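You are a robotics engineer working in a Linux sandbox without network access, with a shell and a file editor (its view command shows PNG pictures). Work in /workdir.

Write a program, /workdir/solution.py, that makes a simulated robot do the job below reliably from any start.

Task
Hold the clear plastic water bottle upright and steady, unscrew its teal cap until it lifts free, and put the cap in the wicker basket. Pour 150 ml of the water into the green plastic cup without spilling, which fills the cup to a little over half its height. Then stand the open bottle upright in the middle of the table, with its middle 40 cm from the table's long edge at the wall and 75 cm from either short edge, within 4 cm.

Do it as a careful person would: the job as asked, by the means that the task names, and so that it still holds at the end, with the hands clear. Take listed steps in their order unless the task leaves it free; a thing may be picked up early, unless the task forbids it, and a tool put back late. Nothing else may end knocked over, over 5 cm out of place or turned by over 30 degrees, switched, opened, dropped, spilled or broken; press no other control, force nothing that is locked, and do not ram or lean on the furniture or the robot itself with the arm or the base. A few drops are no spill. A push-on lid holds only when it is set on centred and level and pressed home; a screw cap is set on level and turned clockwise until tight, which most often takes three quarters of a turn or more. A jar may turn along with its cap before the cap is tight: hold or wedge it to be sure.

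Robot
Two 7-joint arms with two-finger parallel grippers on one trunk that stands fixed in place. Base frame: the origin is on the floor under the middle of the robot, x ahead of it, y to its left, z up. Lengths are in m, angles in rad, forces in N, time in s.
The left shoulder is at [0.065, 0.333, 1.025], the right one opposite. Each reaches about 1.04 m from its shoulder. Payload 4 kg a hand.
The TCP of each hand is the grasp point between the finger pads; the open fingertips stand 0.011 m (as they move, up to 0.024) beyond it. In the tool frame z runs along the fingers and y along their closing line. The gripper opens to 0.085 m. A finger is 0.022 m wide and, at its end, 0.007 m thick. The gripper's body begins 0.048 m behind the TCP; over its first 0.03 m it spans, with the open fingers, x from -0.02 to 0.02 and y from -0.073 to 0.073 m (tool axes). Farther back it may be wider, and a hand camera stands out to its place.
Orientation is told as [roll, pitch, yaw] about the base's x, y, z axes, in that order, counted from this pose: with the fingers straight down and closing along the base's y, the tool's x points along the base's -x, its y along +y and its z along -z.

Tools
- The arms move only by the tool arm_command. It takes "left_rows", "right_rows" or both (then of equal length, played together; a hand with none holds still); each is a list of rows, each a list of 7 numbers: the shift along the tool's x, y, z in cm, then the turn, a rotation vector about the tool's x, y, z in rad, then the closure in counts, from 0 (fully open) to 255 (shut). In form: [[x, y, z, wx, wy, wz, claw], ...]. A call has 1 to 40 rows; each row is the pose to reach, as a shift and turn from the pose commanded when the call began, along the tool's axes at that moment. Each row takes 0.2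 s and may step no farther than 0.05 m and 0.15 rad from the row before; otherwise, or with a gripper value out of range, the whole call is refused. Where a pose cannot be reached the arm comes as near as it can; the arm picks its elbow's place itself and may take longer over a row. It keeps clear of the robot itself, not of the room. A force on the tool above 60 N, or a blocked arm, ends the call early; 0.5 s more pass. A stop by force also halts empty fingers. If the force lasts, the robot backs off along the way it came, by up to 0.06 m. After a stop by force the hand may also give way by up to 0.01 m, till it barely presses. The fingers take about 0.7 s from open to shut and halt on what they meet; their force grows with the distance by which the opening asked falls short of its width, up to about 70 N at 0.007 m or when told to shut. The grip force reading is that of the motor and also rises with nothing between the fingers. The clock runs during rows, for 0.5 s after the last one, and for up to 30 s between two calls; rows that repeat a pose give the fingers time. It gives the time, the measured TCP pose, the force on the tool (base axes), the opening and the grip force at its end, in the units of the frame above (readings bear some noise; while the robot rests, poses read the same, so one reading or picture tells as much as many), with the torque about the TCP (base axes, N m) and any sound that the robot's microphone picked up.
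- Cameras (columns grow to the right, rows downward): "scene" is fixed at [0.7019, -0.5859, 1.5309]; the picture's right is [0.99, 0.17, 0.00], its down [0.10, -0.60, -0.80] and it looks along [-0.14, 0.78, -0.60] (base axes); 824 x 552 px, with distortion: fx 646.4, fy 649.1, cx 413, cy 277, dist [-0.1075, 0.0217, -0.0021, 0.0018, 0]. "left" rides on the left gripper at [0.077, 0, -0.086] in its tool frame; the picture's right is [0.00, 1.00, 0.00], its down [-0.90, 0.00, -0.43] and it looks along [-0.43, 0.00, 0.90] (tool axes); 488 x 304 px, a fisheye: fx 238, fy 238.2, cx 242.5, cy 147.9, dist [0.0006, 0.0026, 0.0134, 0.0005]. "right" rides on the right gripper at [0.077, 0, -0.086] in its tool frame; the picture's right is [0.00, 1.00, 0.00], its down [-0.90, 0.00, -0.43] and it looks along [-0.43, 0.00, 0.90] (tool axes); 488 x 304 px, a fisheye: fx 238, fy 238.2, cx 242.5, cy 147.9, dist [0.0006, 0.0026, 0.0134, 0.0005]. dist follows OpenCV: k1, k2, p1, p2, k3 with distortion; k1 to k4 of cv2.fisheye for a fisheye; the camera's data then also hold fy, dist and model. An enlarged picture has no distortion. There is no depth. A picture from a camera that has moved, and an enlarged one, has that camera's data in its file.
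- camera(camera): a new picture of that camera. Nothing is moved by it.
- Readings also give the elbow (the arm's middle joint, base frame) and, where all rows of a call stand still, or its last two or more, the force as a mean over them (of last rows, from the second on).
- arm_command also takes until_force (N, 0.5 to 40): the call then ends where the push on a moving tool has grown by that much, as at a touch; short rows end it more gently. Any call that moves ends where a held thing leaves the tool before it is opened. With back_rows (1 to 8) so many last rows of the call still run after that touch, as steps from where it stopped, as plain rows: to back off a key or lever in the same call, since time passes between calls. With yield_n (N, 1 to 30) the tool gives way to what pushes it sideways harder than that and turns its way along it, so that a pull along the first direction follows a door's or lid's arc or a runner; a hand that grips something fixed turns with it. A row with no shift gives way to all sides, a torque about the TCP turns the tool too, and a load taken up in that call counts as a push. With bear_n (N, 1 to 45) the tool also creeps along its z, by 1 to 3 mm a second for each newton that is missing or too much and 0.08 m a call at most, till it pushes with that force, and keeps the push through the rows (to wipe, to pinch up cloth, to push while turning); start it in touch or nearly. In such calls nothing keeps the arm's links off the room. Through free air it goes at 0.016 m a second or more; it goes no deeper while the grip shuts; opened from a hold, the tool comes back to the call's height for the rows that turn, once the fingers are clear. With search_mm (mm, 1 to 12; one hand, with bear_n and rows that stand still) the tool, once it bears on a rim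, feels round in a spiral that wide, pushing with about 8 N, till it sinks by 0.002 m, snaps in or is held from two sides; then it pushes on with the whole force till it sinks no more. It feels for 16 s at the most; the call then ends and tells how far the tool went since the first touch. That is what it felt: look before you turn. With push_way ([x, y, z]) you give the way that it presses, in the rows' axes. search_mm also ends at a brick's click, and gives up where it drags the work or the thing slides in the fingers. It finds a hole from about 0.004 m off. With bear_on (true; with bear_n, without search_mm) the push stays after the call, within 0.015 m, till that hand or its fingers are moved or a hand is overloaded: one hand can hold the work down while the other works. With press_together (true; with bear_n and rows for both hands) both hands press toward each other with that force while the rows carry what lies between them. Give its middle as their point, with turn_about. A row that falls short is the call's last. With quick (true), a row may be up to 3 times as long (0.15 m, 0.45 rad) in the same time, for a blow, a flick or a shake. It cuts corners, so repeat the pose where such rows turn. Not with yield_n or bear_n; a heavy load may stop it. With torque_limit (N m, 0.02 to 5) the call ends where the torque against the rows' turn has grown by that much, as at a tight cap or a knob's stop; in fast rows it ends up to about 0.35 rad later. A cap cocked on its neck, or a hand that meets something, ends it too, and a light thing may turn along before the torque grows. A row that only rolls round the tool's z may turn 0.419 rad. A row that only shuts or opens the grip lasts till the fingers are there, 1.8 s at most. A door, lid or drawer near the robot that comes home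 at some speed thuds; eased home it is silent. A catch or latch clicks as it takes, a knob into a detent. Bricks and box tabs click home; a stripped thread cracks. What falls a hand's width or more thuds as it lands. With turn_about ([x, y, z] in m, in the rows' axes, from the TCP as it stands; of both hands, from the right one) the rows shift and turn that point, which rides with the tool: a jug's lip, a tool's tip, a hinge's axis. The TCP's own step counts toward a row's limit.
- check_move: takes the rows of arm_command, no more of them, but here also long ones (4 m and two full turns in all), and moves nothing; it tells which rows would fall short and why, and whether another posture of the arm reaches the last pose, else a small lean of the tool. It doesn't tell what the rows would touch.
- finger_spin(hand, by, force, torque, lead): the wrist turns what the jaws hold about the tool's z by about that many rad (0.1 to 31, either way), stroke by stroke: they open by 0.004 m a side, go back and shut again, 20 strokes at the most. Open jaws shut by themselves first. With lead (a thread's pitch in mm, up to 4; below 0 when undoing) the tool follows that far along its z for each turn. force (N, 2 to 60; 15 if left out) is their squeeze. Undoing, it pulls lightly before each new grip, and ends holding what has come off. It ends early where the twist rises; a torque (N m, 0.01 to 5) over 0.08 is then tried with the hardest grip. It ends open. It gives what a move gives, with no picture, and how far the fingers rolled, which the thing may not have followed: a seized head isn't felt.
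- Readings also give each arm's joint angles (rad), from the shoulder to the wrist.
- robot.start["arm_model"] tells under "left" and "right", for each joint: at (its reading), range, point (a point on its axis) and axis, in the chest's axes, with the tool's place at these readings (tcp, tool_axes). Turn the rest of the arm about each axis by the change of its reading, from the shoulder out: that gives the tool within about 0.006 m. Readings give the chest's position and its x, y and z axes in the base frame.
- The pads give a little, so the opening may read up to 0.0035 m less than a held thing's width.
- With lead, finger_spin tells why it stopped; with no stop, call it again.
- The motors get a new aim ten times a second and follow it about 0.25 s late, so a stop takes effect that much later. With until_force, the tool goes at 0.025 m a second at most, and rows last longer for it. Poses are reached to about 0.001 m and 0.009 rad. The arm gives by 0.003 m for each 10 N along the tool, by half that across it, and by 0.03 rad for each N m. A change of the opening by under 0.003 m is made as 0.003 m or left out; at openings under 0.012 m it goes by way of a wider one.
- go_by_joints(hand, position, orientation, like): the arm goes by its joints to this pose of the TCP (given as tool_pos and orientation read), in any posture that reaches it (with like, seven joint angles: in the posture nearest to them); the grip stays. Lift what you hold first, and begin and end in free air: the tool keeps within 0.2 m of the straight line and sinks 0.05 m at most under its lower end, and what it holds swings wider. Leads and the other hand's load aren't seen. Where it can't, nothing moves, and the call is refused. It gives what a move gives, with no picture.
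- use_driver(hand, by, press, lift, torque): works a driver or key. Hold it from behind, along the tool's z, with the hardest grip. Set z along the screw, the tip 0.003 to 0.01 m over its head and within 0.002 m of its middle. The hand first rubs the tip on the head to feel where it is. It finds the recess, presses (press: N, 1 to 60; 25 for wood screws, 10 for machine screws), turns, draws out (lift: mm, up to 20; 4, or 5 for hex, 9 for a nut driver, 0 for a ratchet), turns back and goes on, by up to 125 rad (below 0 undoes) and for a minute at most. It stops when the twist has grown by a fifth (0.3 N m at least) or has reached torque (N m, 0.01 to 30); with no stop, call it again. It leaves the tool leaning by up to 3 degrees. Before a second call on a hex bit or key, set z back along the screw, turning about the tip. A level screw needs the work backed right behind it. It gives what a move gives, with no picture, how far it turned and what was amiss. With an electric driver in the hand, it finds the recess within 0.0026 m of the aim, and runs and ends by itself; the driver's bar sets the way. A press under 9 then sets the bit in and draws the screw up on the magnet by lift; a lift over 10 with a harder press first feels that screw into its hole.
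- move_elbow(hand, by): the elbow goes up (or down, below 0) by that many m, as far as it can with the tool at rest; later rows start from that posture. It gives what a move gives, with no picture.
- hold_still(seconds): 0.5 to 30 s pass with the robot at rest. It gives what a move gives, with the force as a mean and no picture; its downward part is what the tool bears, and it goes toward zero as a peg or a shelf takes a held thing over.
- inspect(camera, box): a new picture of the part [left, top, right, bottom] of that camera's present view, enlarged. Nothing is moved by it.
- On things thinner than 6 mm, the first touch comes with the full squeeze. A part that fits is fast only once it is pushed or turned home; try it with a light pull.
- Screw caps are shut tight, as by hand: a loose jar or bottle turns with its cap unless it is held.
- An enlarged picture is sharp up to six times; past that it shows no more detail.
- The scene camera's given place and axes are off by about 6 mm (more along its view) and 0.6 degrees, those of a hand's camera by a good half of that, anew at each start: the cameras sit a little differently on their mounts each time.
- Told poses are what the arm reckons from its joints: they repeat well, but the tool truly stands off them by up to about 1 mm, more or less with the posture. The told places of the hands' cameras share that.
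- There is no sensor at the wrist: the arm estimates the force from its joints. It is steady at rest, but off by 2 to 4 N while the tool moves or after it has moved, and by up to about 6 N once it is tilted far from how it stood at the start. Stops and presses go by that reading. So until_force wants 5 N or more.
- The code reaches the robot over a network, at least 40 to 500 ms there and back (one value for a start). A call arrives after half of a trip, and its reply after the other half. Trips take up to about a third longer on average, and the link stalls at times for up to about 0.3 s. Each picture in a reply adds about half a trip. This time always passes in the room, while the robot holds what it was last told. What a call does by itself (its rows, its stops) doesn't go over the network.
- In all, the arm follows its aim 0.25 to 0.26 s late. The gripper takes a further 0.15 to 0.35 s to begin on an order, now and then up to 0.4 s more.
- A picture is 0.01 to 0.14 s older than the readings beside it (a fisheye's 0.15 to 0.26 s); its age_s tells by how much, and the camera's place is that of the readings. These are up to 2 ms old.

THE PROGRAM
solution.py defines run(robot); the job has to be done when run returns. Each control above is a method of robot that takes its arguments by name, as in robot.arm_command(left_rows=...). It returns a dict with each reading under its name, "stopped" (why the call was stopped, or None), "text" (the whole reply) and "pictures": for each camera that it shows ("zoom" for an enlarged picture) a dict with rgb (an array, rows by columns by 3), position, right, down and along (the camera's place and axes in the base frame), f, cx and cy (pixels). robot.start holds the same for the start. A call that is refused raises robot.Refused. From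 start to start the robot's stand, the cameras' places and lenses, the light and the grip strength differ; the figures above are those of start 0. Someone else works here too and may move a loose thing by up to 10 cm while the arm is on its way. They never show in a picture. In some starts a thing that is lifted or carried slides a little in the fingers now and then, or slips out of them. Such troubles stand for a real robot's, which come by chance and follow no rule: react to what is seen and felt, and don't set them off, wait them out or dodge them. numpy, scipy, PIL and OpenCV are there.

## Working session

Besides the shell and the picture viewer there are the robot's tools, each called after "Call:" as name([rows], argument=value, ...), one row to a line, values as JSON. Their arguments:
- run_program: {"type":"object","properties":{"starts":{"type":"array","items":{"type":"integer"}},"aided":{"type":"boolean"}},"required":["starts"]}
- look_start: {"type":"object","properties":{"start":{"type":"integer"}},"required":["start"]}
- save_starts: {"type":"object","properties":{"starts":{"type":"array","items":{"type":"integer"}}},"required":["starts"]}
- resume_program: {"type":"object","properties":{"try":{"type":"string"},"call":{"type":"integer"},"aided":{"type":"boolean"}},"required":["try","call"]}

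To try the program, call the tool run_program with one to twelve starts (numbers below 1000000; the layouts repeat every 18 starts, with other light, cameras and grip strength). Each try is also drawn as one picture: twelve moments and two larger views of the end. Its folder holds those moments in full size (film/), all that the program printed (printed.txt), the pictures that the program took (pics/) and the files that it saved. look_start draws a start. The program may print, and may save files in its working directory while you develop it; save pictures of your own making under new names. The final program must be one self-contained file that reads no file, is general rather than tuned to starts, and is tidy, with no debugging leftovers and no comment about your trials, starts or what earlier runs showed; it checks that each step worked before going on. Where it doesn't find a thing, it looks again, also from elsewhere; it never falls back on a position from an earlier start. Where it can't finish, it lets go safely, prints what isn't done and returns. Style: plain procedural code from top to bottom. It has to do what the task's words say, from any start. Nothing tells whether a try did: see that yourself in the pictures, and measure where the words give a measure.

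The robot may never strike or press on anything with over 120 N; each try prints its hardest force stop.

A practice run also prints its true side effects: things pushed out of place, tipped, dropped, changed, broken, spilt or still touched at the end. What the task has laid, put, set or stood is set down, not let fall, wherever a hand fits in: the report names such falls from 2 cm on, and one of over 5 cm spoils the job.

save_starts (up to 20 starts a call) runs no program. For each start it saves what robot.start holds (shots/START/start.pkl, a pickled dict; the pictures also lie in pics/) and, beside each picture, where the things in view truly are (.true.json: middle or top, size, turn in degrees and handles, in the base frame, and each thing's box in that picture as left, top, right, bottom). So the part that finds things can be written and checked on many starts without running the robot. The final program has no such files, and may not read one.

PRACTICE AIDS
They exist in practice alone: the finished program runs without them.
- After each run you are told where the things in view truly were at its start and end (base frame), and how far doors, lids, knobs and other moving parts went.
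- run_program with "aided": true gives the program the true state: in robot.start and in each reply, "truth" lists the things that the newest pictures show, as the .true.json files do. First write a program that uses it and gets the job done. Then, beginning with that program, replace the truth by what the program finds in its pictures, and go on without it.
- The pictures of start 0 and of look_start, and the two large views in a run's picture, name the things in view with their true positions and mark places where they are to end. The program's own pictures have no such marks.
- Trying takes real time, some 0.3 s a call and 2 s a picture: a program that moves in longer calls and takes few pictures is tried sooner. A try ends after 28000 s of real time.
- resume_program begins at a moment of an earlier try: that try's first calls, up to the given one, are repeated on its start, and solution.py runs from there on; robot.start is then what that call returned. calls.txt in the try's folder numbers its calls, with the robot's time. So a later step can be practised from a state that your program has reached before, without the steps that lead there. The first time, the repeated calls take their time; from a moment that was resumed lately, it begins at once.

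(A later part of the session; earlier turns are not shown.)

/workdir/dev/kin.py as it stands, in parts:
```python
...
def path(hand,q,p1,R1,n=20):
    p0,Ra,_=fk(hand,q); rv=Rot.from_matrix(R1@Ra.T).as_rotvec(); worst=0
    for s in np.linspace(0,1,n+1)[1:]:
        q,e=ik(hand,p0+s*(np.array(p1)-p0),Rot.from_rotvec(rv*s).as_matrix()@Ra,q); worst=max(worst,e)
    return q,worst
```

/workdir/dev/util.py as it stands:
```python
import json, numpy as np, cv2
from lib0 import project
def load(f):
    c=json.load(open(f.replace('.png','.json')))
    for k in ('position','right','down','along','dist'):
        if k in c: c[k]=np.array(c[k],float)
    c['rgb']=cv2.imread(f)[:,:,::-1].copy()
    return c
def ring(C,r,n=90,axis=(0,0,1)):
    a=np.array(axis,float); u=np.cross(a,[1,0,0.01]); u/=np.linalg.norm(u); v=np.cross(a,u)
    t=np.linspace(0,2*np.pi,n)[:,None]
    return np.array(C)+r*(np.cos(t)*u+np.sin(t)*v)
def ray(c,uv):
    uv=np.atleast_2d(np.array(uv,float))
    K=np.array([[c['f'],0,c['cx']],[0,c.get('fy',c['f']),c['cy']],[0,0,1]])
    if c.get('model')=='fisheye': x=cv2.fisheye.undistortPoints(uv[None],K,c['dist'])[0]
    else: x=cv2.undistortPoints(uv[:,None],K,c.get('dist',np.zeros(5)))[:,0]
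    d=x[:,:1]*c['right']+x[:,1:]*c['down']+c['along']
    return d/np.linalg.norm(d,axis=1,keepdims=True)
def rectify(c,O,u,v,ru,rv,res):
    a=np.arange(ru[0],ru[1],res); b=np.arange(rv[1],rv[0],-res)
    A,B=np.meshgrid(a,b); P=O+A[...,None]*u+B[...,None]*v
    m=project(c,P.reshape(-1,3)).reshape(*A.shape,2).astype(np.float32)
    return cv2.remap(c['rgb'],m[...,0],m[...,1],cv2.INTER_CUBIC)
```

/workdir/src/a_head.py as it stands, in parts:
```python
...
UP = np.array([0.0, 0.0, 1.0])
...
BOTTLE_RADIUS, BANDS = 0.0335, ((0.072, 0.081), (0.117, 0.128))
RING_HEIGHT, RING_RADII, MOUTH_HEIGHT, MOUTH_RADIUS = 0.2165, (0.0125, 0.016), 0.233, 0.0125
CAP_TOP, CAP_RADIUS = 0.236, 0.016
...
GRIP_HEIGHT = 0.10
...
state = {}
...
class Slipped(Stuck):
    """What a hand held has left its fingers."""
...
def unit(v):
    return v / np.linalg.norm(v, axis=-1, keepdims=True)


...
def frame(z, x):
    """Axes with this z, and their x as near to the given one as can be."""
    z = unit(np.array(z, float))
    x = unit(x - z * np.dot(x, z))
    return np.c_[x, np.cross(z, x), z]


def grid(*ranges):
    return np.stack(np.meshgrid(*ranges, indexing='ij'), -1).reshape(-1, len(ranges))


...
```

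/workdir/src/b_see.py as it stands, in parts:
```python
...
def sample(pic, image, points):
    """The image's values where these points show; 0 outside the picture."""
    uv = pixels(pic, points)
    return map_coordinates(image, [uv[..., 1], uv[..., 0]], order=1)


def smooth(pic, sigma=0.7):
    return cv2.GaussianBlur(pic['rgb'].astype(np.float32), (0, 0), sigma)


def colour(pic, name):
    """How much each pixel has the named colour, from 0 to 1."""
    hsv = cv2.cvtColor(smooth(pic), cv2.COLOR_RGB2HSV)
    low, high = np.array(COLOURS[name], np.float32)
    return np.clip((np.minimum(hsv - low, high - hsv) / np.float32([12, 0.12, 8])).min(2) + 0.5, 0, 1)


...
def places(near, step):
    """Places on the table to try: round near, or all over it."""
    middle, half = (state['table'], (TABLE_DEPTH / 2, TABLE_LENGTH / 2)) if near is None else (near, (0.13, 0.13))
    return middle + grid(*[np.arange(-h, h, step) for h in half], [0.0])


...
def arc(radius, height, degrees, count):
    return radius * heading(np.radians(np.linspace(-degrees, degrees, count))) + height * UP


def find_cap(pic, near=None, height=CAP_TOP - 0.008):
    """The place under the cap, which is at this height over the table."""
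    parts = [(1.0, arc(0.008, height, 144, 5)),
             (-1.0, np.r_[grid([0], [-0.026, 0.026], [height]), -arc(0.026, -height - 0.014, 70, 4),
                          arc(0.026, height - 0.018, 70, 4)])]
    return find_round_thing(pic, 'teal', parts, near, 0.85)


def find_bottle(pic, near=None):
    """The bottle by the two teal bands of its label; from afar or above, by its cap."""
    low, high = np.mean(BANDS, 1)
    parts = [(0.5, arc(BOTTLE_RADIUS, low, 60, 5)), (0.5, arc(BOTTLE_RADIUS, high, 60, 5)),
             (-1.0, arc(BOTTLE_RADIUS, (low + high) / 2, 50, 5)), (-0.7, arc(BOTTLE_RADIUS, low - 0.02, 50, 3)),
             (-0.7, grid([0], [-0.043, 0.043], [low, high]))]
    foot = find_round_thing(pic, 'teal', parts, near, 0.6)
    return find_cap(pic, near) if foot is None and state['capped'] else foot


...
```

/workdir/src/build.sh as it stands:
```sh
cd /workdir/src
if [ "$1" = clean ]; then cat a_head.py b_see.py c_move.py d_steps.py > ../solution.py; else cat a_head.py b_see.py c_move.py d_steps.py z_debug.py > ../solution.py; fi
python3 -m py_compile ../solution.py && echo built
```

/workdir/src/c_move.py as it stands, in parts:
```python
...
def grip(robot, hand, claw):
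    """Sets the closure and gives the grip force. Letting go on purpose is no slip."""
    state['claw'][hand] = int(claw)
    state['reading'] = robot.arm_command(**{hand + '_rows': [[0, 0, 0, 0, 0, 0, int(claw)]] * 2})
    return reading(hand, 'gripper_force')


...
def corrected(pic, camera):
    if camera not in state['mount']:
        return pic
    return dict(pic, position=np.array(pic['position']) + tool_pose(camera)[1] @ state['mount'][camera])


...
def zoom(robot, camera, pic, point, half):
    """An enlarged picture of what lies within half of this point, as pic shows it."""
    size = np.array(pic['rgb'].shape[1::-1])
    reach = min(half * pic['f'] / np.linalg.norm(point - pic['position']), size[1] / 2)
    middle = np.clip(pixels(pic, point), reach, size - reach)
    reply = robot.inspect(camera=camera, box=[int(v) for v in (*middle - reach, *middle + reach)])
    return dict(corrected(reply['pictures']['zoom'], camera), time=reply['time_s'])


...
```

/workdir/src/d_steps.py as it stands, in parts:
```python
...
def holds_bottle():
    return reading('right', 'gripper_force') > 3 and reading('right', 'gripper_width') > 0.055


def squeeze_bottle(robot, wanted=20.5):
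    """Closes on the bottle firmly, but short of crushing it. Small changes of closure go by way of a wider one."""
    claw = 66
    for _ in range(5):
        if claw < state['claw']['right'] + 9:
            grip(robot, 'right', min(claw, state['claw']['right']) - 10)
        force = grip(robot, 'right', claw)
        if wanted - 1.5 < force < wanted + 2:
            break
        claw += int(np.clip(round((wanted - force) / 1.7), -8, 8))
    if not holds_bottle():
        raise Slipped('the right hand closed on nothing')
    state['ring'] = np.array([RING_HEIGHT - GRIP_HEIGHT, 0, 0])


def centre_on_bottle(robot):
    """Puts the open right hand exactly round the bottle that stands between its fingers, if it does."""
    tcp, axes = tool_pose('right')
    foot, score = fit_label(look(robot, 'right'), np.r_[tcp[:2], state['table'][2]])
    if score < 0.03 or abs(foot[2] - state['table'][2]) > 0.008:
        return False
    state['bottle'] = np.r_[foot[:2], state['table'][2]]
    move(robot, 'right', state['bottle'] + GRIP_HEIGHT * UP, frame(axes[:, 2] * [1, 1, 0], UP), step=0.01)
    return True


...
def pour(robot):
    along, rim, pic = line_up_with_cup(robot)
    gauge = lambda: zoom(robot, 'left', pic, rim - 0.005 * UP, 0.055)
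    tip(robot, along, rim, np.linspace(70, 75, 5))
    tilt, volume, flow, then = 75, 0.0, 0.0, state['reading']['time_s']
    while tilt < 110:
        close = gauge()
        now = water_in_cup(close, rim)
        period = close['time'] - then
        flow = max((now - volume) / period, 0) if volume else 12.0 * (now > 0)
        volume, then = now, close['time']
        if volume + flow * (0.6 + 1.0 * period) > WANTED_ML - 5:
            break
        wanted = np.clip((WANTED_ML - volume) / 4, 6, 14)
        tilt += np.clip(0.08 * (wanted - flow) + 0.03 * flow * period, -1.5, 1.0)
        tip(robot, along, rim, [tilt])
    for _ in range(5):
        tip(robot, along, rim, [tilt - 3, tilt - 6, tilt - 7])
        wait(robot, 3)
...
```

```bash
cd /workdir; for r in 004_start0 005_start0 010_start0 012_start1; do echo "== $r"; cut -c1-230 runs/$r/printed.txt | head -40; done; grep -n "grip" runs/003_start0/printed.txt | grep -E "^(29|30|31|32|33):" | sed -E "s/.*(grip [0-9]+ [0-9.]+).*'gripper_width': ([0-9.]+), 'gripper_force': ([0-9.]+).*/\1 \2 \3/"; sed -n 20,28p runs/013_start0/calls.txt
```

```text
== 004_start0
60 0.066 3.5
    0.066 4.1 ['time_s: 24.7']
66 0.0644 10.8
    0.0644 10.3 ['time_s: 30.4']
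69 0.0644 12.1
    0.0644 12.2 ['time_s: 36.3']
72 0.0634 18.8
    0.0634 19.3 ['time_s: 43.0']
75 0.0627 24.7
    0.0627 25.0 ['time_s: 49.4']
== 005_start0
75 0.0627 24.6 ['time_s: 22.9']
    0.0627 24.5 ['time_s: 24.6']
77 0.0627 24.8 ['time_s: 28.5']
    0.0627 25.3 ['time_s: 30.2']
79 0.0617 26.3 ['time_s: 34.1']
    0.0617 26.4 ['time_s: 35.8']
81 0.0607 27.3 ['time_s: 39.4']
    0.0607 27.2 ['time_s: 41.0']
83 0.0607 26.2 ['time_s: 44.8']
    0.0607 26.2 ['time_s: 46.5']
85 0.0601 28.8 ['time_s: 49.8']
    0.0601 28.7 ['time_s: 51.5']
75 0.0611 6.2 ['time_s: 55.3', 'heard: crack', 'stopped in row 2 (right hand): the held thing left the tool; the commanded pose is now the measured one']
    0.0611 5.3 ['time_s: 57.0']
66 0.0634 0.0 ['time_s: 60.0']
    0.0634 0.1 ['time_s: 61.7']
== 010_start0
{'name': 'water bottle', 'centre': [0.681, -0.219, 0.906], 'size': [0.068, 0.068, 0.233], 'yaw': -95.0, 'tilt': 0, 'foot_top_z': [0.79, 1.023]}
[-0.0731 -0.1598 -0.1208]
[-0.028  -0.1573 -0.1019]
[ 0.0155 -0.148  -0.0551]
== 012_start1
start    t=25.1 B=[0.62, 0.07, 0.906] tilt=0 yaw=-90.0 cap=[0.62, 0.07, 1.018] yaw=-90.0 gR=0.0851,0.1 gL=0.0851,0.1 FL=[0.3, 0.3, -3.1] ML=[0.0, -0.63, -0.22] FR=[4.3, 3.7, 1.5] MR=0.11 j7=-0.075 []
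grip66   t=27.0 B=[0.62, 0.07, 0.907] tilt=0 yaw=-90.0 cap=[0.62, 0.07, 1.019] yaw=-90.0 gR=0.0644,6.7 gL=0.0851,0.0 FL=[0.2, 0.1, -3.2] ML=[0.02, -0.64, -0.2] FR=[3.6, 3.3, 1.1] MR=0.02 j7=-0.075 []
grip76   t=28.8 B=[0.62, 0.07, 0.906] tilt=0 yaw=-89.0 cap=[0.62, 0.07, 1.018] yaw=-89.0 gR=0.0625,18.7 gL=0.0851,0.0 FL=[0.1, 0.2, -3.2] ML=[0.01, -0.65, -0.21] FR=[4.1, 1.7, 0.8] MR=0.33 j7=-0.075 []
STOPPED stopped in row 6 (right hand): the force on the tool changed by as much as was asked; the commanded pose now lies on the row's line, as far along as the tool got
down     t=33.6 B=[0.581, 0.07, 0.906] tilt=0 yaw=-89.0 cap=[0.581, 0.071, 1.018] yaw=-89.0 gR=0.0625,19.0 gL=0.0851,0.2 FL=[0.1, 0.3, -2.9] ML=[0.0, -0.63, -0.25] FR=[3.4, 2.9, 1.7] MR=0.28 j7=-0.075 []
up 43.1 left {'tool_pos': [0.4497, 0.2, 1.1996], 'orientation': [-0.004, 0.003, 0.0], 'ft_force': [2.1, 1.2, 0.3], 'moment': [-0.22, 0.13, -0.16], 'gripper_width': 0.0851, 'gripper_force': 0.0, 'joint angles': [0.627, 0.262, 0.468
above 45.5 left {'tool_pos': [0.5816, 0.0711, 1.0898], 'orientation': [0.005, 0.002, 0.002], 'ft_force': [1.1, 1.9, -0.8], 'moment': [-0.37, 0.12, -0.18], 'gripper_width': 0.0851, 'gripper_force': 0.0, 'joint angles': [0.606, 0.71
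shut     t=49.6 B=[0.581, 0.07, 0.907] tilt=0 yaw=-89.0 cap=[0.581, 0.071, 1.018] yaw=-89.0 gR=0.0625,19.2 gL=0.0326,58.2 FL=[0.9, -0.1, 2.4] ML=[-0.23, 0.12, -0.07] FR=[1.8, 1.3, 2.2] MR=0.28 j7=2.827 []
0.03     t=50.5 B=[0.581, 0.071, 0.907] tilt=0 yaw=-88.0 cap=[0.581, 0.071, 1.019] yaw=-88.0 gR=0.0625,19.2 gL=0.0326,58.4 FL=[1.2, 0.3, 1.1] ML=[-0.17, 0.04, -0.41] FR=[3.6, 2.5, 3.8] MR=0.53 j7=2.81 []
0.06     t=51.4 B=[0.581, 0.071, 0.907] tilt=0 yaw=-86.0 cap=[0.581, 0.071, 1.018] yaw=-86.0 gR=0.0622,17.5 gL=0.0326,58.0 FL=[-0.5, 1.5, 1.2] ML=[-0.4, -0.09, -0.62] FR=[4.7, 1.4, 3.3] MR=0.86 j7=2.775 []
0.09     t=52.3 B=[0.581, 0.071, 0.907] tilt=0 yaw=-84.0 cap=[0.581, 0.071, 1.019] yaw=-84.0 gR=0.0614,15.8 gL=0.0326,58.2 FL=[0.4, 0.2, 1.8] ML=[-0.11, -0.12, -0.62] FR=[3.5, 1.4, 3.6] MR=0.88 j7=2.744 []
0.12     t=53.2 B=[0.581, 0.071, 0.907] tilt=0 yaw=-83.0 cap=[0.581, 0.071, 1.019] yaw=-82.0 gR=0.0614,15.5 gL=0.0326,58.6 FL=[1.1, 2.4, 0.5] ML=[-0.19, 0.06, -0.88] FR=[3.9, 2.9, 1.8] MR=0.9 j7=2.721 []
0.15     t=54.1 B=[0.581, 0.07, 0.907] tilt=0 yaw=-83.0 cap=[0.581, 0.07, 1.019] yaw=-80.0 gR=0.0614,15.6 gL=0.0326,58.5 FL=[-0.6, 2.6, 1.3] ML=[-0.13, -0.18, -0.86] FR=[3.5, 2.1, 1.9] MR=0.97 j7=2.681 []
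0.18     t=55.0 B=[0.581, 0.071, 0.907] tilt=0 yaw=-83.0 cap=[0.58, 0.07, 1.019] yaw=-79.0 gR=0.0614,15.4 gL=0.0326,58.4 FL=[0.2, 4.2, 1.1] ML=[-0.19, -0.13, -0.85] FR=[3.4, 2.6, 3.3] MR=0.89 j7=2.672 []
0.21     t=55.9 B=[0.581, 0.071, 0.907] tilt=0 yaw=-83.0 cap=[0.581, 0.071, 1.019] yaw=-76.0 gR=0.0614,15.9 gL=0.0326,58.1 FL=[0.0, 2.9, 1.2] ML=[-0.03, -0.06, -0.93] FR=[2.3, 3.8, 1.5] MR=0.71 j7=2.632 []
0.24     t=56.9 B=[0.581, 0.071, 0.907] tilt=0 yaw=-83.0 cap=[0.581, 0.071, 1.019] yaw=-75.0 gR=0.0614,15.7 gL=0.0326,58.2 FL=[1.5, 1.8, 1.2] ML=[-0.22, 0.02, -0.83] FR=[2.0, 2.7, 2.3] MR=0.83 j7=2.609 []
0.27     t=57.9 B=[0.581, 0.071, 0.907] tilt=0 yaw=-83.0 cap=[0.581, 0.07, 1.019] yaw=-73.0 gR=0.0614,15.4 gL=0.0326,58.5 FL=[1.0, 2.5, 2.7] ML=[-0.15, -0.03, -0.72] FR=[1.5, 2.4, 1.1] MR=0.79 j7=2.578 []
0.30     t=58.8 B=[0.581, 0.071, 0.906] tilt=0 yaw=-83.0 cap=[0.581, 0.071, 1.019] yaw=-72.0 gR=0.0614,15.5 gL=0.0326,58.3 FL=[1.7, 2.3, 2.4] ML=[-0.02, 0.12, -0.77] FR=[1.7, 2.5, 1.0] MR=0.75 j7=2.557 []
0.40     t=59.7 B=[0.581, 0.071, 0.906] tilt=0 yaw=-83.0 cap=[0.581, 0.071, 1.019] yaw=-65.0 gR=0.0614,16.0 gL=0.0326,58.2 FL=[0.4, 1.2, 4.3] ML=[0.05, -0.06, -0.52] FR=[2.0, 4.3, 1.6] MR=0.44 j7=2.45 []
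0.50     t=60.6 B=[0.581, 0.071, 0.907] tilt=0 yaw=-83.0 cap=[0.581, 0.071, 1.019] yaw=-60.0 gR=0.0614,16.0 gL=0.0326,58.1 FL=[-1.2, 2.3, 2.9] ML=[0.25, -0.2, -0.3] FR=[1.5, 4.2, 1.5] MR=0.27 j7=2.361 []
0.60     t=61.5 B=[0.581, 0.071, 0.907] tilt=0 yaw=-84.0 cap=[0.581, 0.07, 1.019] yaw=-54.0 gR=0.0614,16.3 gL=0.0326,58.6 FL=[-0.5, 1.5, 2.1] ML=[-0.05, -0.22, -0.1] FR=[0.6, 4.0, 2.1] MR=0.03 j7=2.264 []
0.70     t=62.4 B=[0.581, 0.071, 0.906] tilt=0 yaw=-84.0 cap=[0.581, 0.071, 1.019] yaw=-49.0 gR=0.0614,15.3 gL=0.0326,57.8 FL=[0.0, 2.2, 5.0] ML=[0.12, -0.07, -0.18] FR=[0.6, 4.4, 1.0] MR=0.01 j7=2.178 []
1.10     t=63.7 B=[0.581, 0.071, 0.906] tilt=0 yaw=-84.0 cap=[0.581, 0.071, 1.019] yaw=-26.0 gR=0.0614,16.2 gL=0.0326,58.4 FL=[0.4, 2.0, 3.7] ML=[0.15, -0.05, -0.11] FR=[3.7, 5.1, 1.1] MR=0.09 j7=1.813 []
1.50     t=65.0 B=[0.581, 0.07, 0.907] tilt=0 yaw=-84.0 cap=[0.581, 0.07, 1.019] yaw=-3.0 gR=0.0614,15.8 gL=0.0326,58.0 FL=[-1.5, 2.3, 5.1] ML=[0.01, -0.25, -0.24] FR=[3.5, 1.9, 2.0] MR=0.34 j7=1.443 []
1.90     t=66.3 B=[0.581, 0.07, 0.907] tilt=0 yaw=-84.0 cap=[0.581, 0.07, 1.02] yaw=20.0 gR=0.0614,16.1 gL=0.0326,58.6 FL=[-1.7, 1.6, 5.6] ML=[-0.02, 0.13, -0.12] FR=[3.3, 2.2, 1.2] MR=0.3 j7=1.066 []
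2.30     t=67.6 B=[0.581, 0.07, 0.907] tilt=0 yaw=-84.0 cap=[0.581, 0.07, 1.02] yaw=43.0 gR=0.0614,15.9 gL=0.0326,58.7 FL=[-1.1, 2.4, 6.0] ML=[-0.09, 0.29, -0.21] FR=[3.3, 2.1, 0.4] MR=0.27 j7=0.703 []
2.70     t=68.9 B=[0.581, 0.07, 0.907] tilt=0 yaw=-84.0 cap=[0.581, 0.07, 1.02] yaw=66.0 gR=0.0614,16.0 gL=0.0326,58.5 FL=[-2.4, 0.6, 7.1] ML=[-0.21, 0.13, -0.12] FR=[3.5, 1.4, 2.3] MR=0.27 j7=0.316 []
3.10     t=70.2 B=[0.581, 0.07, 0.907] tilt=0 yaw=-84.0 cap=[0.581, 0.069, 1.021] yaw=88.0 gR=0.0614,16.2 gL=0.0329,58.7 FL=[-2.8, 1.1, 6.5] ML=[-0.68, 0.17, -0.11] FR=[4.1, 0.8, 2.4] MR=0.29 j7=-0.038 []
3.50     t=71.6 B=[0.582, 0.07, 0.907] tilt=0 yaw=-84.0 cap=[0.582, 0.069, 1.021] yaw=110.0 gR=0.0614,15.8 gL=0.0329,59.1 FL=[-1.9, 0.7, 5.4] ML=[-0.99, -0.04, -0.11] FR=[5.3, 2.7, 1.3] MR=0.01 j7=-0.415 []
3.90     t=72.9 B=[0.581, 0.071, 0.907] tilt=0 yaw=-84.0 cap=[0.582, 0.07, 1.021] yaw=133.0 gR=0.0614,16.0 gL=0.0329,59.1 FL=[-0.7, -2.0, 7.5] ML=[-0.72, -0.54, -0.13] FR=[4.3, 3.1, 1.1] MR=0.04 j7=-0.791 []
4.30     t=74.2 B=[0.582, 0.071, 0.907] tilt=0 yaw=-84.0 cap=[0.583, 0.071, 1.021] yaw=156.0 gR=0.0614,15.4 gL=0.0329,59.3 FL=[1.2, -0.5, 6.2] ML=[-0.84, -0.74, -0.21] FR=[5.1, 4.2, 0.2] MR=0.09 j7=-1.173 []
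4.70     t=75.5 B=[0.581, 0.071, 0.907] tilt=0 yaw=-84.0 cap=[0.582, 0.072, 1.022] yaw=179.0 gR=0.0614,15.7 gL=0.0329,58.7 FL=[1.0, -2.2, 7.6] ML=[-0.39, -0.88, -0.09] FR=[3.8, 5.6, 3.3] MR=-0.01 j7=-1.562 []
5.10     t=76.9 B=[0.58, 0.071, 0.907] tilt=0 yaw=-84.0 cap=[0.58, 0.072, 1.022] yaw=-158.0 gR=0.0614,16.0 gL=0.0329,58.5 FL=[3.5, -1.6, 11.3] ML=[-0.19, -0.26, -0.17] FR=[1.5, 4.5, -0.9] MR=0.23 j7=-1.963 []
5.50     t=78.2 B=[0.58, 0.071, 0.907] tilt=0 yaw=-84.0 cap=[0.58, 0.071, 1.022] yaw=-136.0 gR=0.0614,15.9 gL=0.0329,58.8 FL=[1.8, -0.5, 9.2] ML=[-0.26, -0.24, -0.21] FR=[2.0, 3.6, 3.3] MR=0.4 j7=-2.347 []
pull     t=80.1 B=[0.58, 0.071, 0.907] tilt=0 yaw=-84.0 cap=[0.579, 0.072, 1.025] yaw=-136.0 gR=0.0614,16.4 gL=0.0329,59.0 FL=[2.0, 1.5, -2.3] ML=[-0.34, 0.08, -0.14] FR=[1.6, 3.5, 1.2] MR=0.26 j7=-2.36 []
grip 45 19.3 0.0703 0.1
grip 55 20.9 0.0673 0.1
grip 65 22.0 0.0647 9.0
grip 75 24.1 0.0627 22.6
grip 90 26.5 0.0581 24.1
20 41.1 s arm_command
21 43.2 s arm_command
22 43.4 s camera
23 44.5 s arm_command
24 46.2 s arm_command
25 47.3 s arm_command
26 48.8 s arm_command
27 50.4 s arm_command
28 51.7 s arm_command
```

```bash
cd /workdir; cat dev/mont.py; python3 dev/mont.py /tmp/m.png 3 488 runs/013_start0/pics/{005_left,011_right,016_right,021_right,024_right,064_zoom}.png; cat > /tmp/t.py <<'E'
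import sys, pickle, numpy as np
sys.path.insert(0,'/workdir')
src=open('/workdir/src/a_head.py').read()+open('/workdir/src/b_see.py').read()
exec(src)
for n in ('004','009','013','017','019'):
    d=pickle.load(open(f'/workdir/runs/013_start0/d_{n}_find_bottle.pkl','rb'))
    state.update(d['state']); pic=d['args'][0]; near=d['args'][1]
    low, high = np.mean(BANDS, 1)
    parts = [(0.5, arc(BOTTLE_RADIUS, low, 60, 5)), (0.5, arc(BOTTLE_RADIUS, high, 60, 5)),
             (-1.0, arc(BOTTLE_RADIUS, (low + high) / 2, 50, 5)), (-0.7, arc(BOTTLE_RADIUS, low - 0.02, 50, 3)),
             (-0.7, grid([0], [-0.043, 0.043], [low, high]))]
    for dz in (0.008,0.004,0,-0.004,-0.008):
        feet = places(near, 0.005)+[0,0,dz]
        front = unit((pic['position'] - feet) * [1, 1, 0])
        axes = np.stack([front, np.cross(UP, front), np.broadcast_to(UP, front.shape)], 1)
        image = colour(pic, 'teal')
        ss=[weight * sample(pic, image, feet[:, None] + marks @ axes).mean(1) for weight, marks in parts]
        score=sum(ss); i=score.argmax()
        print(n,dz,feet[i].round(3),score[i].round(2),[s[i].round(2).item() for s in ss])
E
python3 /tmp/t.py
```

```text
import sys
from PIL import Image, ImageDraw
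out=sys.argv[1]; cols=int(sys.argv[2]); w=int(sys.argv[3]); fs=sys.argv[4:]
ims=[Image.open(f).convert('RGB') for f in fs]
ims=[i.resize((w,int(i.height*w/i.width)),Image.LANCZOS) for i in ims]
h=max(i.height for i in ims); rows=(len(ims)+cols-1)//cols
W=Image.new('RGB',(cols*w,rows*h))
for k,(i,f) in enumerate(zip(ims,fs)):
    ImageDraw.Draw(i).text((3,3),'/'.join(f.replace('/pics','').split('/')[-2:]),fill=(255,255,0))
    W.paste(i,((k%cols)*w,(k//cols)*h))
W.save(out)
004 0.008 [ 0.558 -0.265  0.802] 0.27 [0.0, 0.46000000834465027, -0.009999999776482582, -0.0, -0.18000000715255737]
004 0.004 [ 0.743 -0.29   0.798] 0.25 [0.10000000149011612, 0.36000001430511475, -0.20000000298023224, -0.0, -0.009999999776482582]
004 0 [ 0.743 -0.295  0.794] 0.25 [0.10000000149011612, 0.3499999940395355, -0.20000000298023224, -0.0, -0.0]
004 -0.004 [ 0.748 -0.3    0.79 ] 0.26 [0.10000000149011612, 0.4099999964237213, -0.23000000417232513, -0.0, -0.019999999552965164]
004 -0.008 [0.753 0.095 0.786] 0.27 [0.0, 0.27000001072883606, -0.0, -0.0, -0.0]
009 0.008 [0.655 0.116 0.802] 0.59 [0.30000001192092896, 0.28999999165534973, -0.0, -0.0, -0.0]
009 0.004 [0.66  0.116 0.798] 0.6 [0.30000001192092896, 0.30000001192092896, -0.0, -0.0, -0.0]
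009 0 [0.665 0.116 0.794] 0.59 [0.25999999046325684, 0.33000001311302185, -0.0, -0.0, -0.0]
009 -0.004 [0.665 0.116 0.79 ] 0.68 [0.2800000011920929, 0.4000000059604645, -0.0, -0.0, -0.0]
009 -0.008 [0.67  0.121 0.786] 0.7 [0.30000001192092896, 0.4000000059604645, -0.0, -0.0, -0.0]
013 0.008 [0.648 0.109 0.802] 0.63 [0.28999999165534973, 0.3400000035762787, -0.0, -0.0, -0.0]
013 0.004 [0.653 0.109 0.798] 0.62 [0.25, 0.3700000047683716, -0.0, -0.0, -0.0]
013 0 [0.658 0.114 0.794] 0.71 [0.3100000023841858, 0.4000000059604645, -0.0, -0.0, -0.0]
013 -0.004 [0.663 0.114 0.79 ] 0.76 [0.36000001430511475, 0.4000000059604645, -0.0, -0.0, -0.0]
013 -0.008 [0.673 0.119 0.786] 0.8 [0.30000001192092896, 0.5, -0.0, -0.0, -0.0]
017 0.008 [0.653 0.114 0.802] 0.59 [0.28999999165534973, 0.30000001192092896, -0.0, -0.0, -0.0]
017 0.004 [0.658 0.114 0.798] 0.67 [0.30000001192092896, 0.3700000047683716, -0.0, -0.0, -0.0]
017 0 [0.663 0.114 0.794] 0.69 [0.28999999165534973, 0.4000000059604645, -0.0, -0.0, -0.0]
017 -0.004 [0.668 0.119 0.79 ] 0.73 [0.30000001192092896, 0.4300000071525574, -0.0, -0.0, -0.0]
017 -0.008 [0.673 0.119 0.786] 0.78 [0.30000001192092896, 0.47999998927116394, -0.0, -0.0, -0.0]
019 0.008 [0.656 0.112 0.799] 0.54 [0.30000001192092896, 0.23999999463558197, -0.0, -0.0, -0.0]
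019 0.004 [0.661 0.112 0.795] 0.68 [0.2800000011920929, 0.4000000059604645, -0.0, -0.0, -0.0]
019 0 [0.666 0.117 0.791] 0.72 [0.3100000023841858, 0.4099999964237213, -0.0, -0.0, -0.0]
019 -0.004 [0.671 0.117 0.787] 0.77 [0.3700000047683716, 0.4000000059604645, -0.0, -0.0, -0.0]
019 -0.008 [0.676 0.122 0.783] 0.82 [0.3199999928474426, 0.5, -0.0, -0.0, -0.0]
```

View /tmp/m.png

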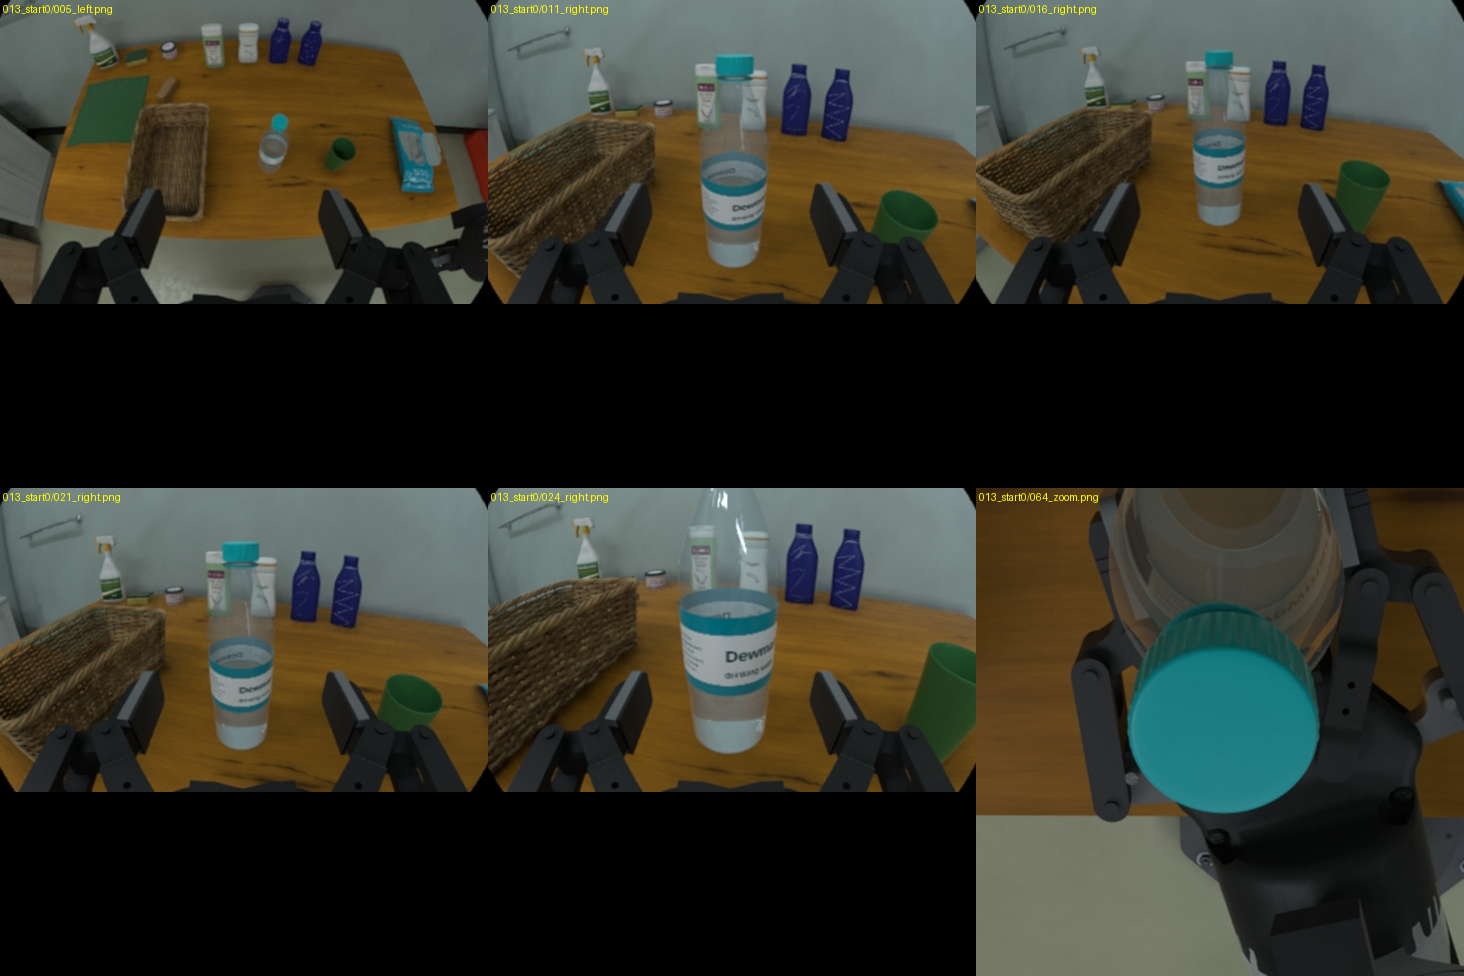

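```bash
cd /workdir; cat > /tmp/t.py <<'E'
import sys, pickle, numpy as np, glob, json
sys.path.insert(0,'/workdir/dev')
src=open('/workdir/src/a_head.py').read()+open('/workdir/src/b_see.py').read()
exec(src)
for n in ('009','013','019'):
    d=pickle.load(open(f'/workdir/runs/013_start0/d_{n}_find_bottle.pkl','rb'))
    state.update(d['state']); pic=d['args'][0]
    hsv = cv2.cvtColor(smooth(pic), cv2.COLOR_RGB2HSV)
    foot=np.array([0.668,0.1185,0.789])
    F=frame(UP,pic['position']-foot)
    for h in np.arange(0.066,0.136,0.003):
        P=foot+arc(BOTTLE_RADIUS,h,60,5)@F.T
        print(n,round(h,3),[np.round(sample(pic,np.ascontiguousarray(hsv[...,k]),P),2 if k==1 else 0).tolist() for k in range(3)][1], sample(pic,np.ascontiguousarray(hsv[...,0]),P).round()[2], sample(pic,np.ascontiguousarray(hsv[...,2]),P).round()[2])
E
python3 /tmp/t.py | awk '{gsub(/00000[0-9]*|99999[0-9]*/,""); print}'; cat dev/t1.py | head -60
```

```text
009 0.066 [0.43, 0.15, 0.1, 0.15, 0.28] 53.0 101.0
009 0.069 [0.34, 0.09, 0.07, 0.1, 0.17] 90.0 101.0
009 0.072 [0.2, 0.25, 0.3, 0.31, 0.25] 181.0 99.0
009 0.075 [0.20, 0.62, 0.6, 0.68, 0.31] 188.0 100.0
009 0.078 [0.18, 0.68, 0.73, 0.67, 0.18] 189.0 103.0
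009 0.081 [0.10, 0.34, 0.37, 0.28, 0.07] 189.0 125.0
009 0.084 [0.03, 0.1, 0.1, 0.07, 0.05] 187.0 152.0
009 0.087 [0.03, 0.05, 0.09, 0.07, 0.05] 190.0 130.0
009 0.09 [0.05, 0.05, 0.10, 0.09, 0.03] 192.0 118.0
009 0.093 [0.05, 0.05, 0.05, 0.05, 0.03] 189.0 147.0
009 0.096 [0.03, 0.07, 0.05, 0.03, 0.03] 186.0 153.0
009 0.099 [0.03, 0.05, 0.09, 0.07, 0.05] 191.0 131.0
009 0.102 [0.03, 0.05, 0.14, 0.15, 0.03] 194.0 111.0
009 0.105 [0.03, 0.07, 0.12, 0.09, 0.03] 193.0 112.0
009 0.108 [0.03, 0.07, 0.07, 0.05, 0.02] 191.0 147.0
009 0.111 [0.03, 0.05, 0.05, 0.03, 0.03] 188.0 153.0
009 0.114 [0.05, 0.07, 0.07, 0.07, 0.1] 188.0 154.0
009 0.117 [0.18, 0.31, 0.34, 0.4, 0.31] 189.0 123.0
009 0.12 [0.4, 0.76, 0.76, 0.8, 0.50] 189.0 103.0
009 0.123 [0.5, 0.82, 0.8, 0.81, 0.5] 189.0 105.0
009 0.126 [0.37, 0.75, 0.67, 0.68, 0.31] 188.0 100.0
009 0.129 [0.18, 0.3, 0.17, 0.23, 0.15] 173.0 93.0
009 0.132 [0.1, 0.11, 0.05, 0.10, 0.14] 123.0 94.0
009 0.135 [0.10, 0.15, 0.07, 0.14, 0.18] 142.0 93.0
013 0.066 [0.38, 0.14, 0.12, 0.15, 0.23] 45.0 96.0
013 0.069 [0.27, 0.1, 0.1, 0.10, 0.17] 94.0 95.0
013 0.072 [0.21, 0.36, 0.36, 0.43, 0.34] 183.0 91.0
013 0.075 [0.28, 0.72, 0.73, 0.74, 0.40] 188.0 93.0
013 0.078 [0.23, 0.67, 0.56, 0.56, 0.25] 189.0 102.0
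013 0.081 [0.1, 0.27, 0.15, 0.2, 0.1] 190.0 140.0
013 0.084 [0.05, 0.09, 0.05, 0.09, 0.05] 188.0 143.0
013 0.087 [0.05, 0.05, 0.09, 0.10, 0.05] 188.0 122.0
013 0.09 [0.05, 0.05, 0.09, 0.09, 0.03] 189.0 124.0
013 0.093 [0.05, 0.05, 0.05, 0.05, 0.03] 189.0 143.0
013 0.096 [0.05, 0.07, 0.05, 0.05, 0.05] 190.0 142.0
013 0.099 [0.05, 0.07, 0.09, 0.12, 0.07] 191.0 112.0
013 0.102 [0.05, 0.05, 0.11, 0.17, 0.07] 193.0 105.0
013 0.105 [0.03, 0.07, 0.1, 0.09, 0.05] 193.0 119.0
013 0.108 [0.02, 0.07, 0.05, 0.05, 0.03] 193.0 144.0
013 0.111 [0.02, 0.05, 0.05, 0.05, 0.05] 190.0 145.0
013 0.114 [0.07, 0.11, 0.11, 0.15, 0.18] 193.0 145.0
013 0.117 [0.28, 0.44, 0.51, 0.54, 0.43] 190.0 109.0
013 0.12 [0.50, 0.82, 0.86, 0.81, 0.62] 189.0 99.0
013 0.123 [0.56, 0.87, 0.88, 0.81, 0.58] 188.0 101.0
013 0.126 [0.40, 0.6, 0.6, 0.56, 0.36] 189.0 99.0
013 0.129 [0.21, 0.33, 0.28, 0.23, 0.21] 192.0 106.0
013 0.132 [0.15, 0.17, 0.2, 0.18, 0.23] 194.0 93.0
013 0.135 [0.1, 0.15, 0.2, 0.17, 0.23] 195.0 95.0
019 0.066 [0.49, 0.14, 0.1, 0.18, 0.38] 47.0 102.0
019 0.069 [0.40, 0.12, 0.11, 0.15, 0.23] 46.0 106.0
019 0.072 [0.17, 0.23, 0.28, 0.31, 0.23] 182.0 97.0
019 0.075 [0.3, 0.74, 0.75, 0.73, 0.38] 188.0 100.0
019 0.078 [0.31, 0.76, 0.75, 0.72, 0.25] 188.0 101.0
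019 0.081 [0.12, 0.28, 0.2, 0.18, 0.05] 190.0 138.0
019 0.084 [0.05, 0.05, 0.03, 0.03, 0.03] 184.0 151.0
019 0.087 [0.03, 0.05, 0.1, 0.1, 0.03] 193.0 119.0
019 0.09 [0.02, 0.05, 0.11, 0.09, 0.05] 192.0 106.0
019 0.093 [0.03, 0.05, 0.05, 0.03, 0.03] 187.0 153.0
019 0.096 [0.03, 0.07, 0.05, 0.05, 0.03] 189.0 154.0
019 0.099 [0.03, 0.05, 0.11, 0.07, 0.05] 192.0 107.0
019 0.102 [0.02, 0.05, 0.18, 0.18, 0.05] 194.0 87.0
019 0.105 [0.03, 0.07, 0.23, 0.07, 0.03] 195.0 77.0
019 0.108 [0.03, 0.05, 0.07, 0.05, 0.02] 192.0 158.0
019 0.111 [0.03, 0.05, 0.07, 0.07, 0.02] 192.0 160.0
019 0.114 [0.05, 0.05, 0.07, 0.07, 0.05] 193.0 160.0
019 0.117 [0.25, 0.5, 0.55, 0.56, 0.37] 189.0 122.0
019 0.12 [0.56, 0.87, 0.99, 0.85, 0.51] 188.0 110.0
019 0.123 [0.6, 0.87, 1.0, 0.85, 0.51] 188.0 111.0
019 0.126 [0.58, 0.85, 0.95, 0.81, 0.47] 189.0 108.0
019 0.129 [0.25, 0.20, 0.20, 0.18, 0.31] 193.0 122.0
019 0.132 [0.14, 0.17, 0.15, 0.15, 0.20] 191.0 137.0
019 0.135 [0.34, 0.33, 0.15, 0.34, 0.10] 192.0 142.0
import pickle, json, time, sys, glob
exec(open('../src/a_head.py').read()+open('../src/b_see.py').read())
from util import load
np.set_printoptions(precision=1, suppress=True, linewidth=200)
def E(a,b): return None if a is None or b is None else (1000*(a[:3]-b))
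state['capped']=True
for s in range(20):
    S=pickle.load(open(f'../shots/{s}/start.pkl','rb')); state['reading']=S
    T={t['name']:t for t in json.load(open(f'../shots/{s}/pics/000_scene.true.json'))['things']}
    state['table']=np.array(T['wooden table']['top']); tb=state['table']
    c=S['pictures']['scene']; t=time.time()
    print(s,E(mount_error(S['pictures']['left'],'left'),0),E(mount_error(S['pictures']['right'],'right'),0),'scene',E(find_bottle(c),tb+[-.18,-.03,0]),E(find_cup(c),tb+[-.18,-.23,0]),E(find_basket(c),tb+[-.2,.25,0]),round(time.time()-t,1))
for s in (1,2,3):
    D=f'../runs/011_start{s}/'
    S = pickle.load(open(f'../shots/{s}/start.pkl', 'rb')); state['reading']=S
    dl={h:mount_error(S['pictures'][h],h) for h in ('left','right')}
    def get(tag,h):
        d=pickle.load(open(D+f'p_{tag}.pkl','rb')); state['reading']=d['last']; c=d['pic']; c['position']=c['position']+tool_pose(h)[1]@dl[h]
        T=d['truth']; f=lambda n,dz:np.array(T[n]['centre'])-[0,0,dz]
        return c,np.array(T['table']['top']),f('water bottle',.1165),f('plastic cup',.05),f('wicker basket',.055) if 'wicker basket' in T else None,f('bottle cap',-.008)
    c,tb,B,C,K,cap=get('survey','left'); state['table']=find_table(c)
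    print(s,'table',E(state['table'],tb),E(find_bottle(c),B),E(find_cup(c),C),E(find_basket(c),K),find_basket(c))
    for tag in ('ready','pre0','near0','at0','gripped','carried','end'):
        c,tb,B,C,K,cap=get(tag,'right'); b=find_bottle(c,B+.02*heading(1.)); b2,sc=fit_label(c,B+.004 if b is None else b)
        print('  ',tag,E(b,B),E(b2,B),round(sc,2),E(find_cup(c,C),C))
    for tag in ('basket0','left','wait','view','tilted'):
        c,tb,B,C,K,cap=get(tag,'left'); print('  ',tag,E(find_basket(c,K),K),E(find_cup(c,C),C))
    zs=[load(f) for f in sorted(glob.glob(D+'pics/*zoom.png'))]
    c,tb,B,C,K,cap=get('hover','left'); zs[0]['position']=c['position']; p,sc=fit_cap(zs[0],cap+.006); print('   cap',E(p,cap),round(sc,2),E(fit_cap(c,cap+.006)[0],cap))
    c,tb,B,C,K,cap=get('view','left'); zs[1]['position']=c['position']; p,sc=fit_rim(zs[1],find_cup(c,C)+UP*CUP_HEIGHT); print('   rim',E(p,C+UP*CUP_HEIGHT),round(sc,2))
```

```bash
cd /workdir/src; python3 - <<'E'
import re
def sub(f,a,b):
    s=open(f).read(); assert a in s,(f,a); open(f,'w').write(s.replace(a,b))
sub('b_see.py','''    parts = [(0.5, arc(BOTTLE_RADIUS, low, 60, 5)), (0.5, arc(BOTTLE_RADIUS, high, 60, 5)),''','''    parts = [(0.5, arc(BOTTLE_RADIUS, low, 40, 5)), (0.5, arc(BOTTLE_RADIUS, high, 40, 5)),''')
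sub('b_see.py','''    return find_cap(pic, near) if foot is None and state['capped'] else foot''','''    if foot is None and state['capped'] and pic['position'][2] > state['table'][2] + 2 * CAP_TOP:
        return find_cap(pic, near)
    return foot''')
sub('c_move.py','''    reply = robot.inspect(camera=camera, box=[int(v) for v in (*middle - reach, *middle + reach)])
    return dict(corrected(reply['pictures']['zoom'], camera), time=reply['time_s'])''','''    reply = robot.inspect(camera=camera, box=[int(v) for v in (*middle - reach, *middle + reach)])
    return corrected(reply['pictures']['zoom'], camera)''')
s=open('d_steps.py').read()
a=s.index('def squeeze_bottle'); b=s.index('def centre_on_bottle')
s=s[:a]+'''def squeeze_bottle(robot, wanted=19.5):
    """Closes on the thin bottle firmly, but short of crushing it.

    Every try starts from well open, because the fingers overshoot on small changes of closure.
    """
    claw = 66
    force = grip(robot, 'right', claw)
    for _ in range(3):
        if abs(force - wanted) < 2:
            break
        claw += int(np.clip(round((wanted - force) / 1.45), -8, 10))
        grip(robot, 'right', 35)
        force = grip(robot, 'right', claw)
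    if not holds_bottle():
        raise Slipped('the right hand closed on nothing')
    state['ring'] = np.array([RING_HEIGHT - GRIP_HEIGHT, 0, 0])


'''+s[b:]
s=s.replace('''        period = close['time'] - then
''','''        period = max(state['reading']['time_s'] - then, 1)
''').replace('''        volume, then = now, close['time']''','''        volume, then = now, state['reading']['time_s']''')
open('d_steps.py','w').write(s)
E
sh build.sh
```

```text
built
```

Call:
run_program(starts=[0], aided=true)

```text
start 0: the program ran to its end; ended at 102 s after 58 calls; force stops 0; side effects: water bottle is still touched; water bottle/cap is still touched; picture: runs/014_start0/film.png
truly, at the start (base frame, m): water bottle middle [0.67, 0.12, 0.906], turned -90.0 degrees; plastic cup middle [0.67, -0.08, 0.84], turned -90.0 degrees; wooden table top [0.85, 0.15, 0.79], turned -90.0 degrees; bottle cap middle [0.67, 0.12, 1.018], turned -90.0 degrees
truly, at the end (base frame, m): water bottle middle [0.618, 0.141, 0.907], turned -90.0 degrees; plastic cup middle [0.67, -0.08, 0.84], turned -90.0 degrees; wooden table top [0.85, 0.15, 0.79], turned -90.0 degrees; bottle cap middle [0.645, 0.402, 1.085], turned 76.0 degrees; wicker basket middle [0.65, 0.4, 0.845], turned 0.0 degrees; nail brush middle [0.95, 0.47, 0.807], turned -20.0 degrees
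[18. -0.  4.] cap=[0.615, 0.14, 1.021]  
  #46 85.9 arm l n=13 p=[0.6158, 0.14, 1.0425] c=255 w=0.0323 g=70.3 F=[1.9, -0.8, 0.9] Mz=0.05 q=[0.5, 0.7, 0.4, 0.9, -0.3, 1.6, -2.8] B=[0.618, 0.14, 0.907] tilt=0 yaw=-90.0 inR=[17.  1.  4.] cap=[0.617, 0.139, 1.022]  
  #47 88.0 arm l n=7 p=[0.6155, 0.1398, 1.0565] c=255 w=0.0323 g=69.6 F=[2.5, -2.6, 0.0] Mz=-0.03 q=[0.5, 0.7, 0.4, 0.8, -0.3, 1.7, -2.8] B=[0.618, 0.141, 0.907] tilt=0 yaw=-90.0 inR=[18. -0.  4.] cap=[0.617, 0.139, 1.036]  
  #48 89.3 arm l n=3 p=[0.616, 0.1403, 1.0849] c=255 w=0.0323 g=70.1 F=[0.2, -2.0, 1.6] Mz=0.12 q=[0.5, 0.7, 0.4, 0.7, -0.3, 1.8, -2.8] B=[0.618, 0.141, 0.907] tilt=0 yaw=-90.0 inR=[18. -0.  4.] cap=[0.617, 0.14, 1.064]  
  #49 91.1 arm l n=5 p=[0.6159, 0.1398, 1.0844] c=255 w=0.0323 g=69.8 F=[0.3, -1.1, 1.8] Mz=0.13 q=[0.2, 0.7, -0.4, 0.7, 0.3, 1.8, -1.8] B=[0.618, 0.141, 0.907] tilt=0 yaw=-90.0 inR=[18. -0.  4.] cap=[0.616, 0.139, 1.064]  
  #50 93.1 arm l n=5 p=[0.6158, 0.1399, 1.0841] c=255 w=0.0323 g=69.6 F=[-1.9, -0.4, 3.7] Mz=-0.09 q=[0.1, 0.8, -0.7, 0.7, 0.5, 1.8, -0.5] B=[0.618, 0.141, 0.907] tilt=0 yaw=-90.0 inR=[18. -0.  4.] cap=[0.614, 0.14, 1.064]  
>> stow_cap
  #51 95.8 arm l n=10 p=[0.5725, 0.3971, 1.1036] c=255 w=0.0323 g=69.3 F=[-0.1, 0.1, 2.3] Mz=-0.15 q=[-0.9, 0.2, -0.8, 1.6, 0.2, 0.9, -0.0] B=[0.618, 0.141, 0.907] tilt=0 yaw=-90.0 inR=[18. -0.  4.] cap=[0.581, 0.397, 1.086]  
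  #52 find_basket -> [0.7084 0.3982 0.795  0.    ] cpu=0.06
  #53 97.2 arm l n=2 p=[0.6208, 0.3974, 1.1026] c=255 w=0.0323 g=69.9 F=[-0.2, 1.1, 3.5] Mz=0.0 q=[-0.7, 0.4, -0.8, 1.5, 0.3, 0.9, -0.1] B=[0.618, 0.141, 0.907] tilt=0 yaw=-90.0 inR=[18. -0.  4.] cap=[0.629, 0.398, 1.084]  
  #54 find_basket -> [0.6264 0.4002 0.795  0.    ] cpu=0.05
  #55 99.1 arm l n=4 p=[0.5393, 0.4009, 1.1029] c=255 w=0.0323 g=70.1 F=[1.6, -0.3, 4.0] Mz=0.12 q=[-1.0, 0.2, -0.9, 1.7, 0.1, 0.9, 0.1] B=[0.618, 0.141, 0.907] tilt=0 yaw=-90.0 inR=[18. -0.  4.] cap=[0.547, 0.401, 1.085]  
  #56 find_basket -> [0.7244 0.4022 0.795  0.    ] cpu=0.05
  #57 101.1 arm l n=4 p=[0.6372, 0.4018, 1.1029] c=255 w=0.0323 g=69.3 F=[-0.4, -0.2, 0.8] Mz=-0.01 q=[-0.7, 0.4, -0.8, 1.4, 0.4, 1.0, -0.1] B=[0.618, 0.141, 0.907] tilt=0 yaw=-90.0 inR=[18. -0.  4.] cap=[0.645, 0.402, 1.085]  
  #58 find_basket -> [0.6304 0.4042 0.795  0.    ] cpu=0.04
Not done: stow_cap the basket does not stay in place
END {'table': array([0.8424, 0.1502, 0.7889]), 'bottle': array([0.614 , 0.1398, 0.7889]), 'cup': array([ 0.6674, -0.0798,  0.795 ])}
```

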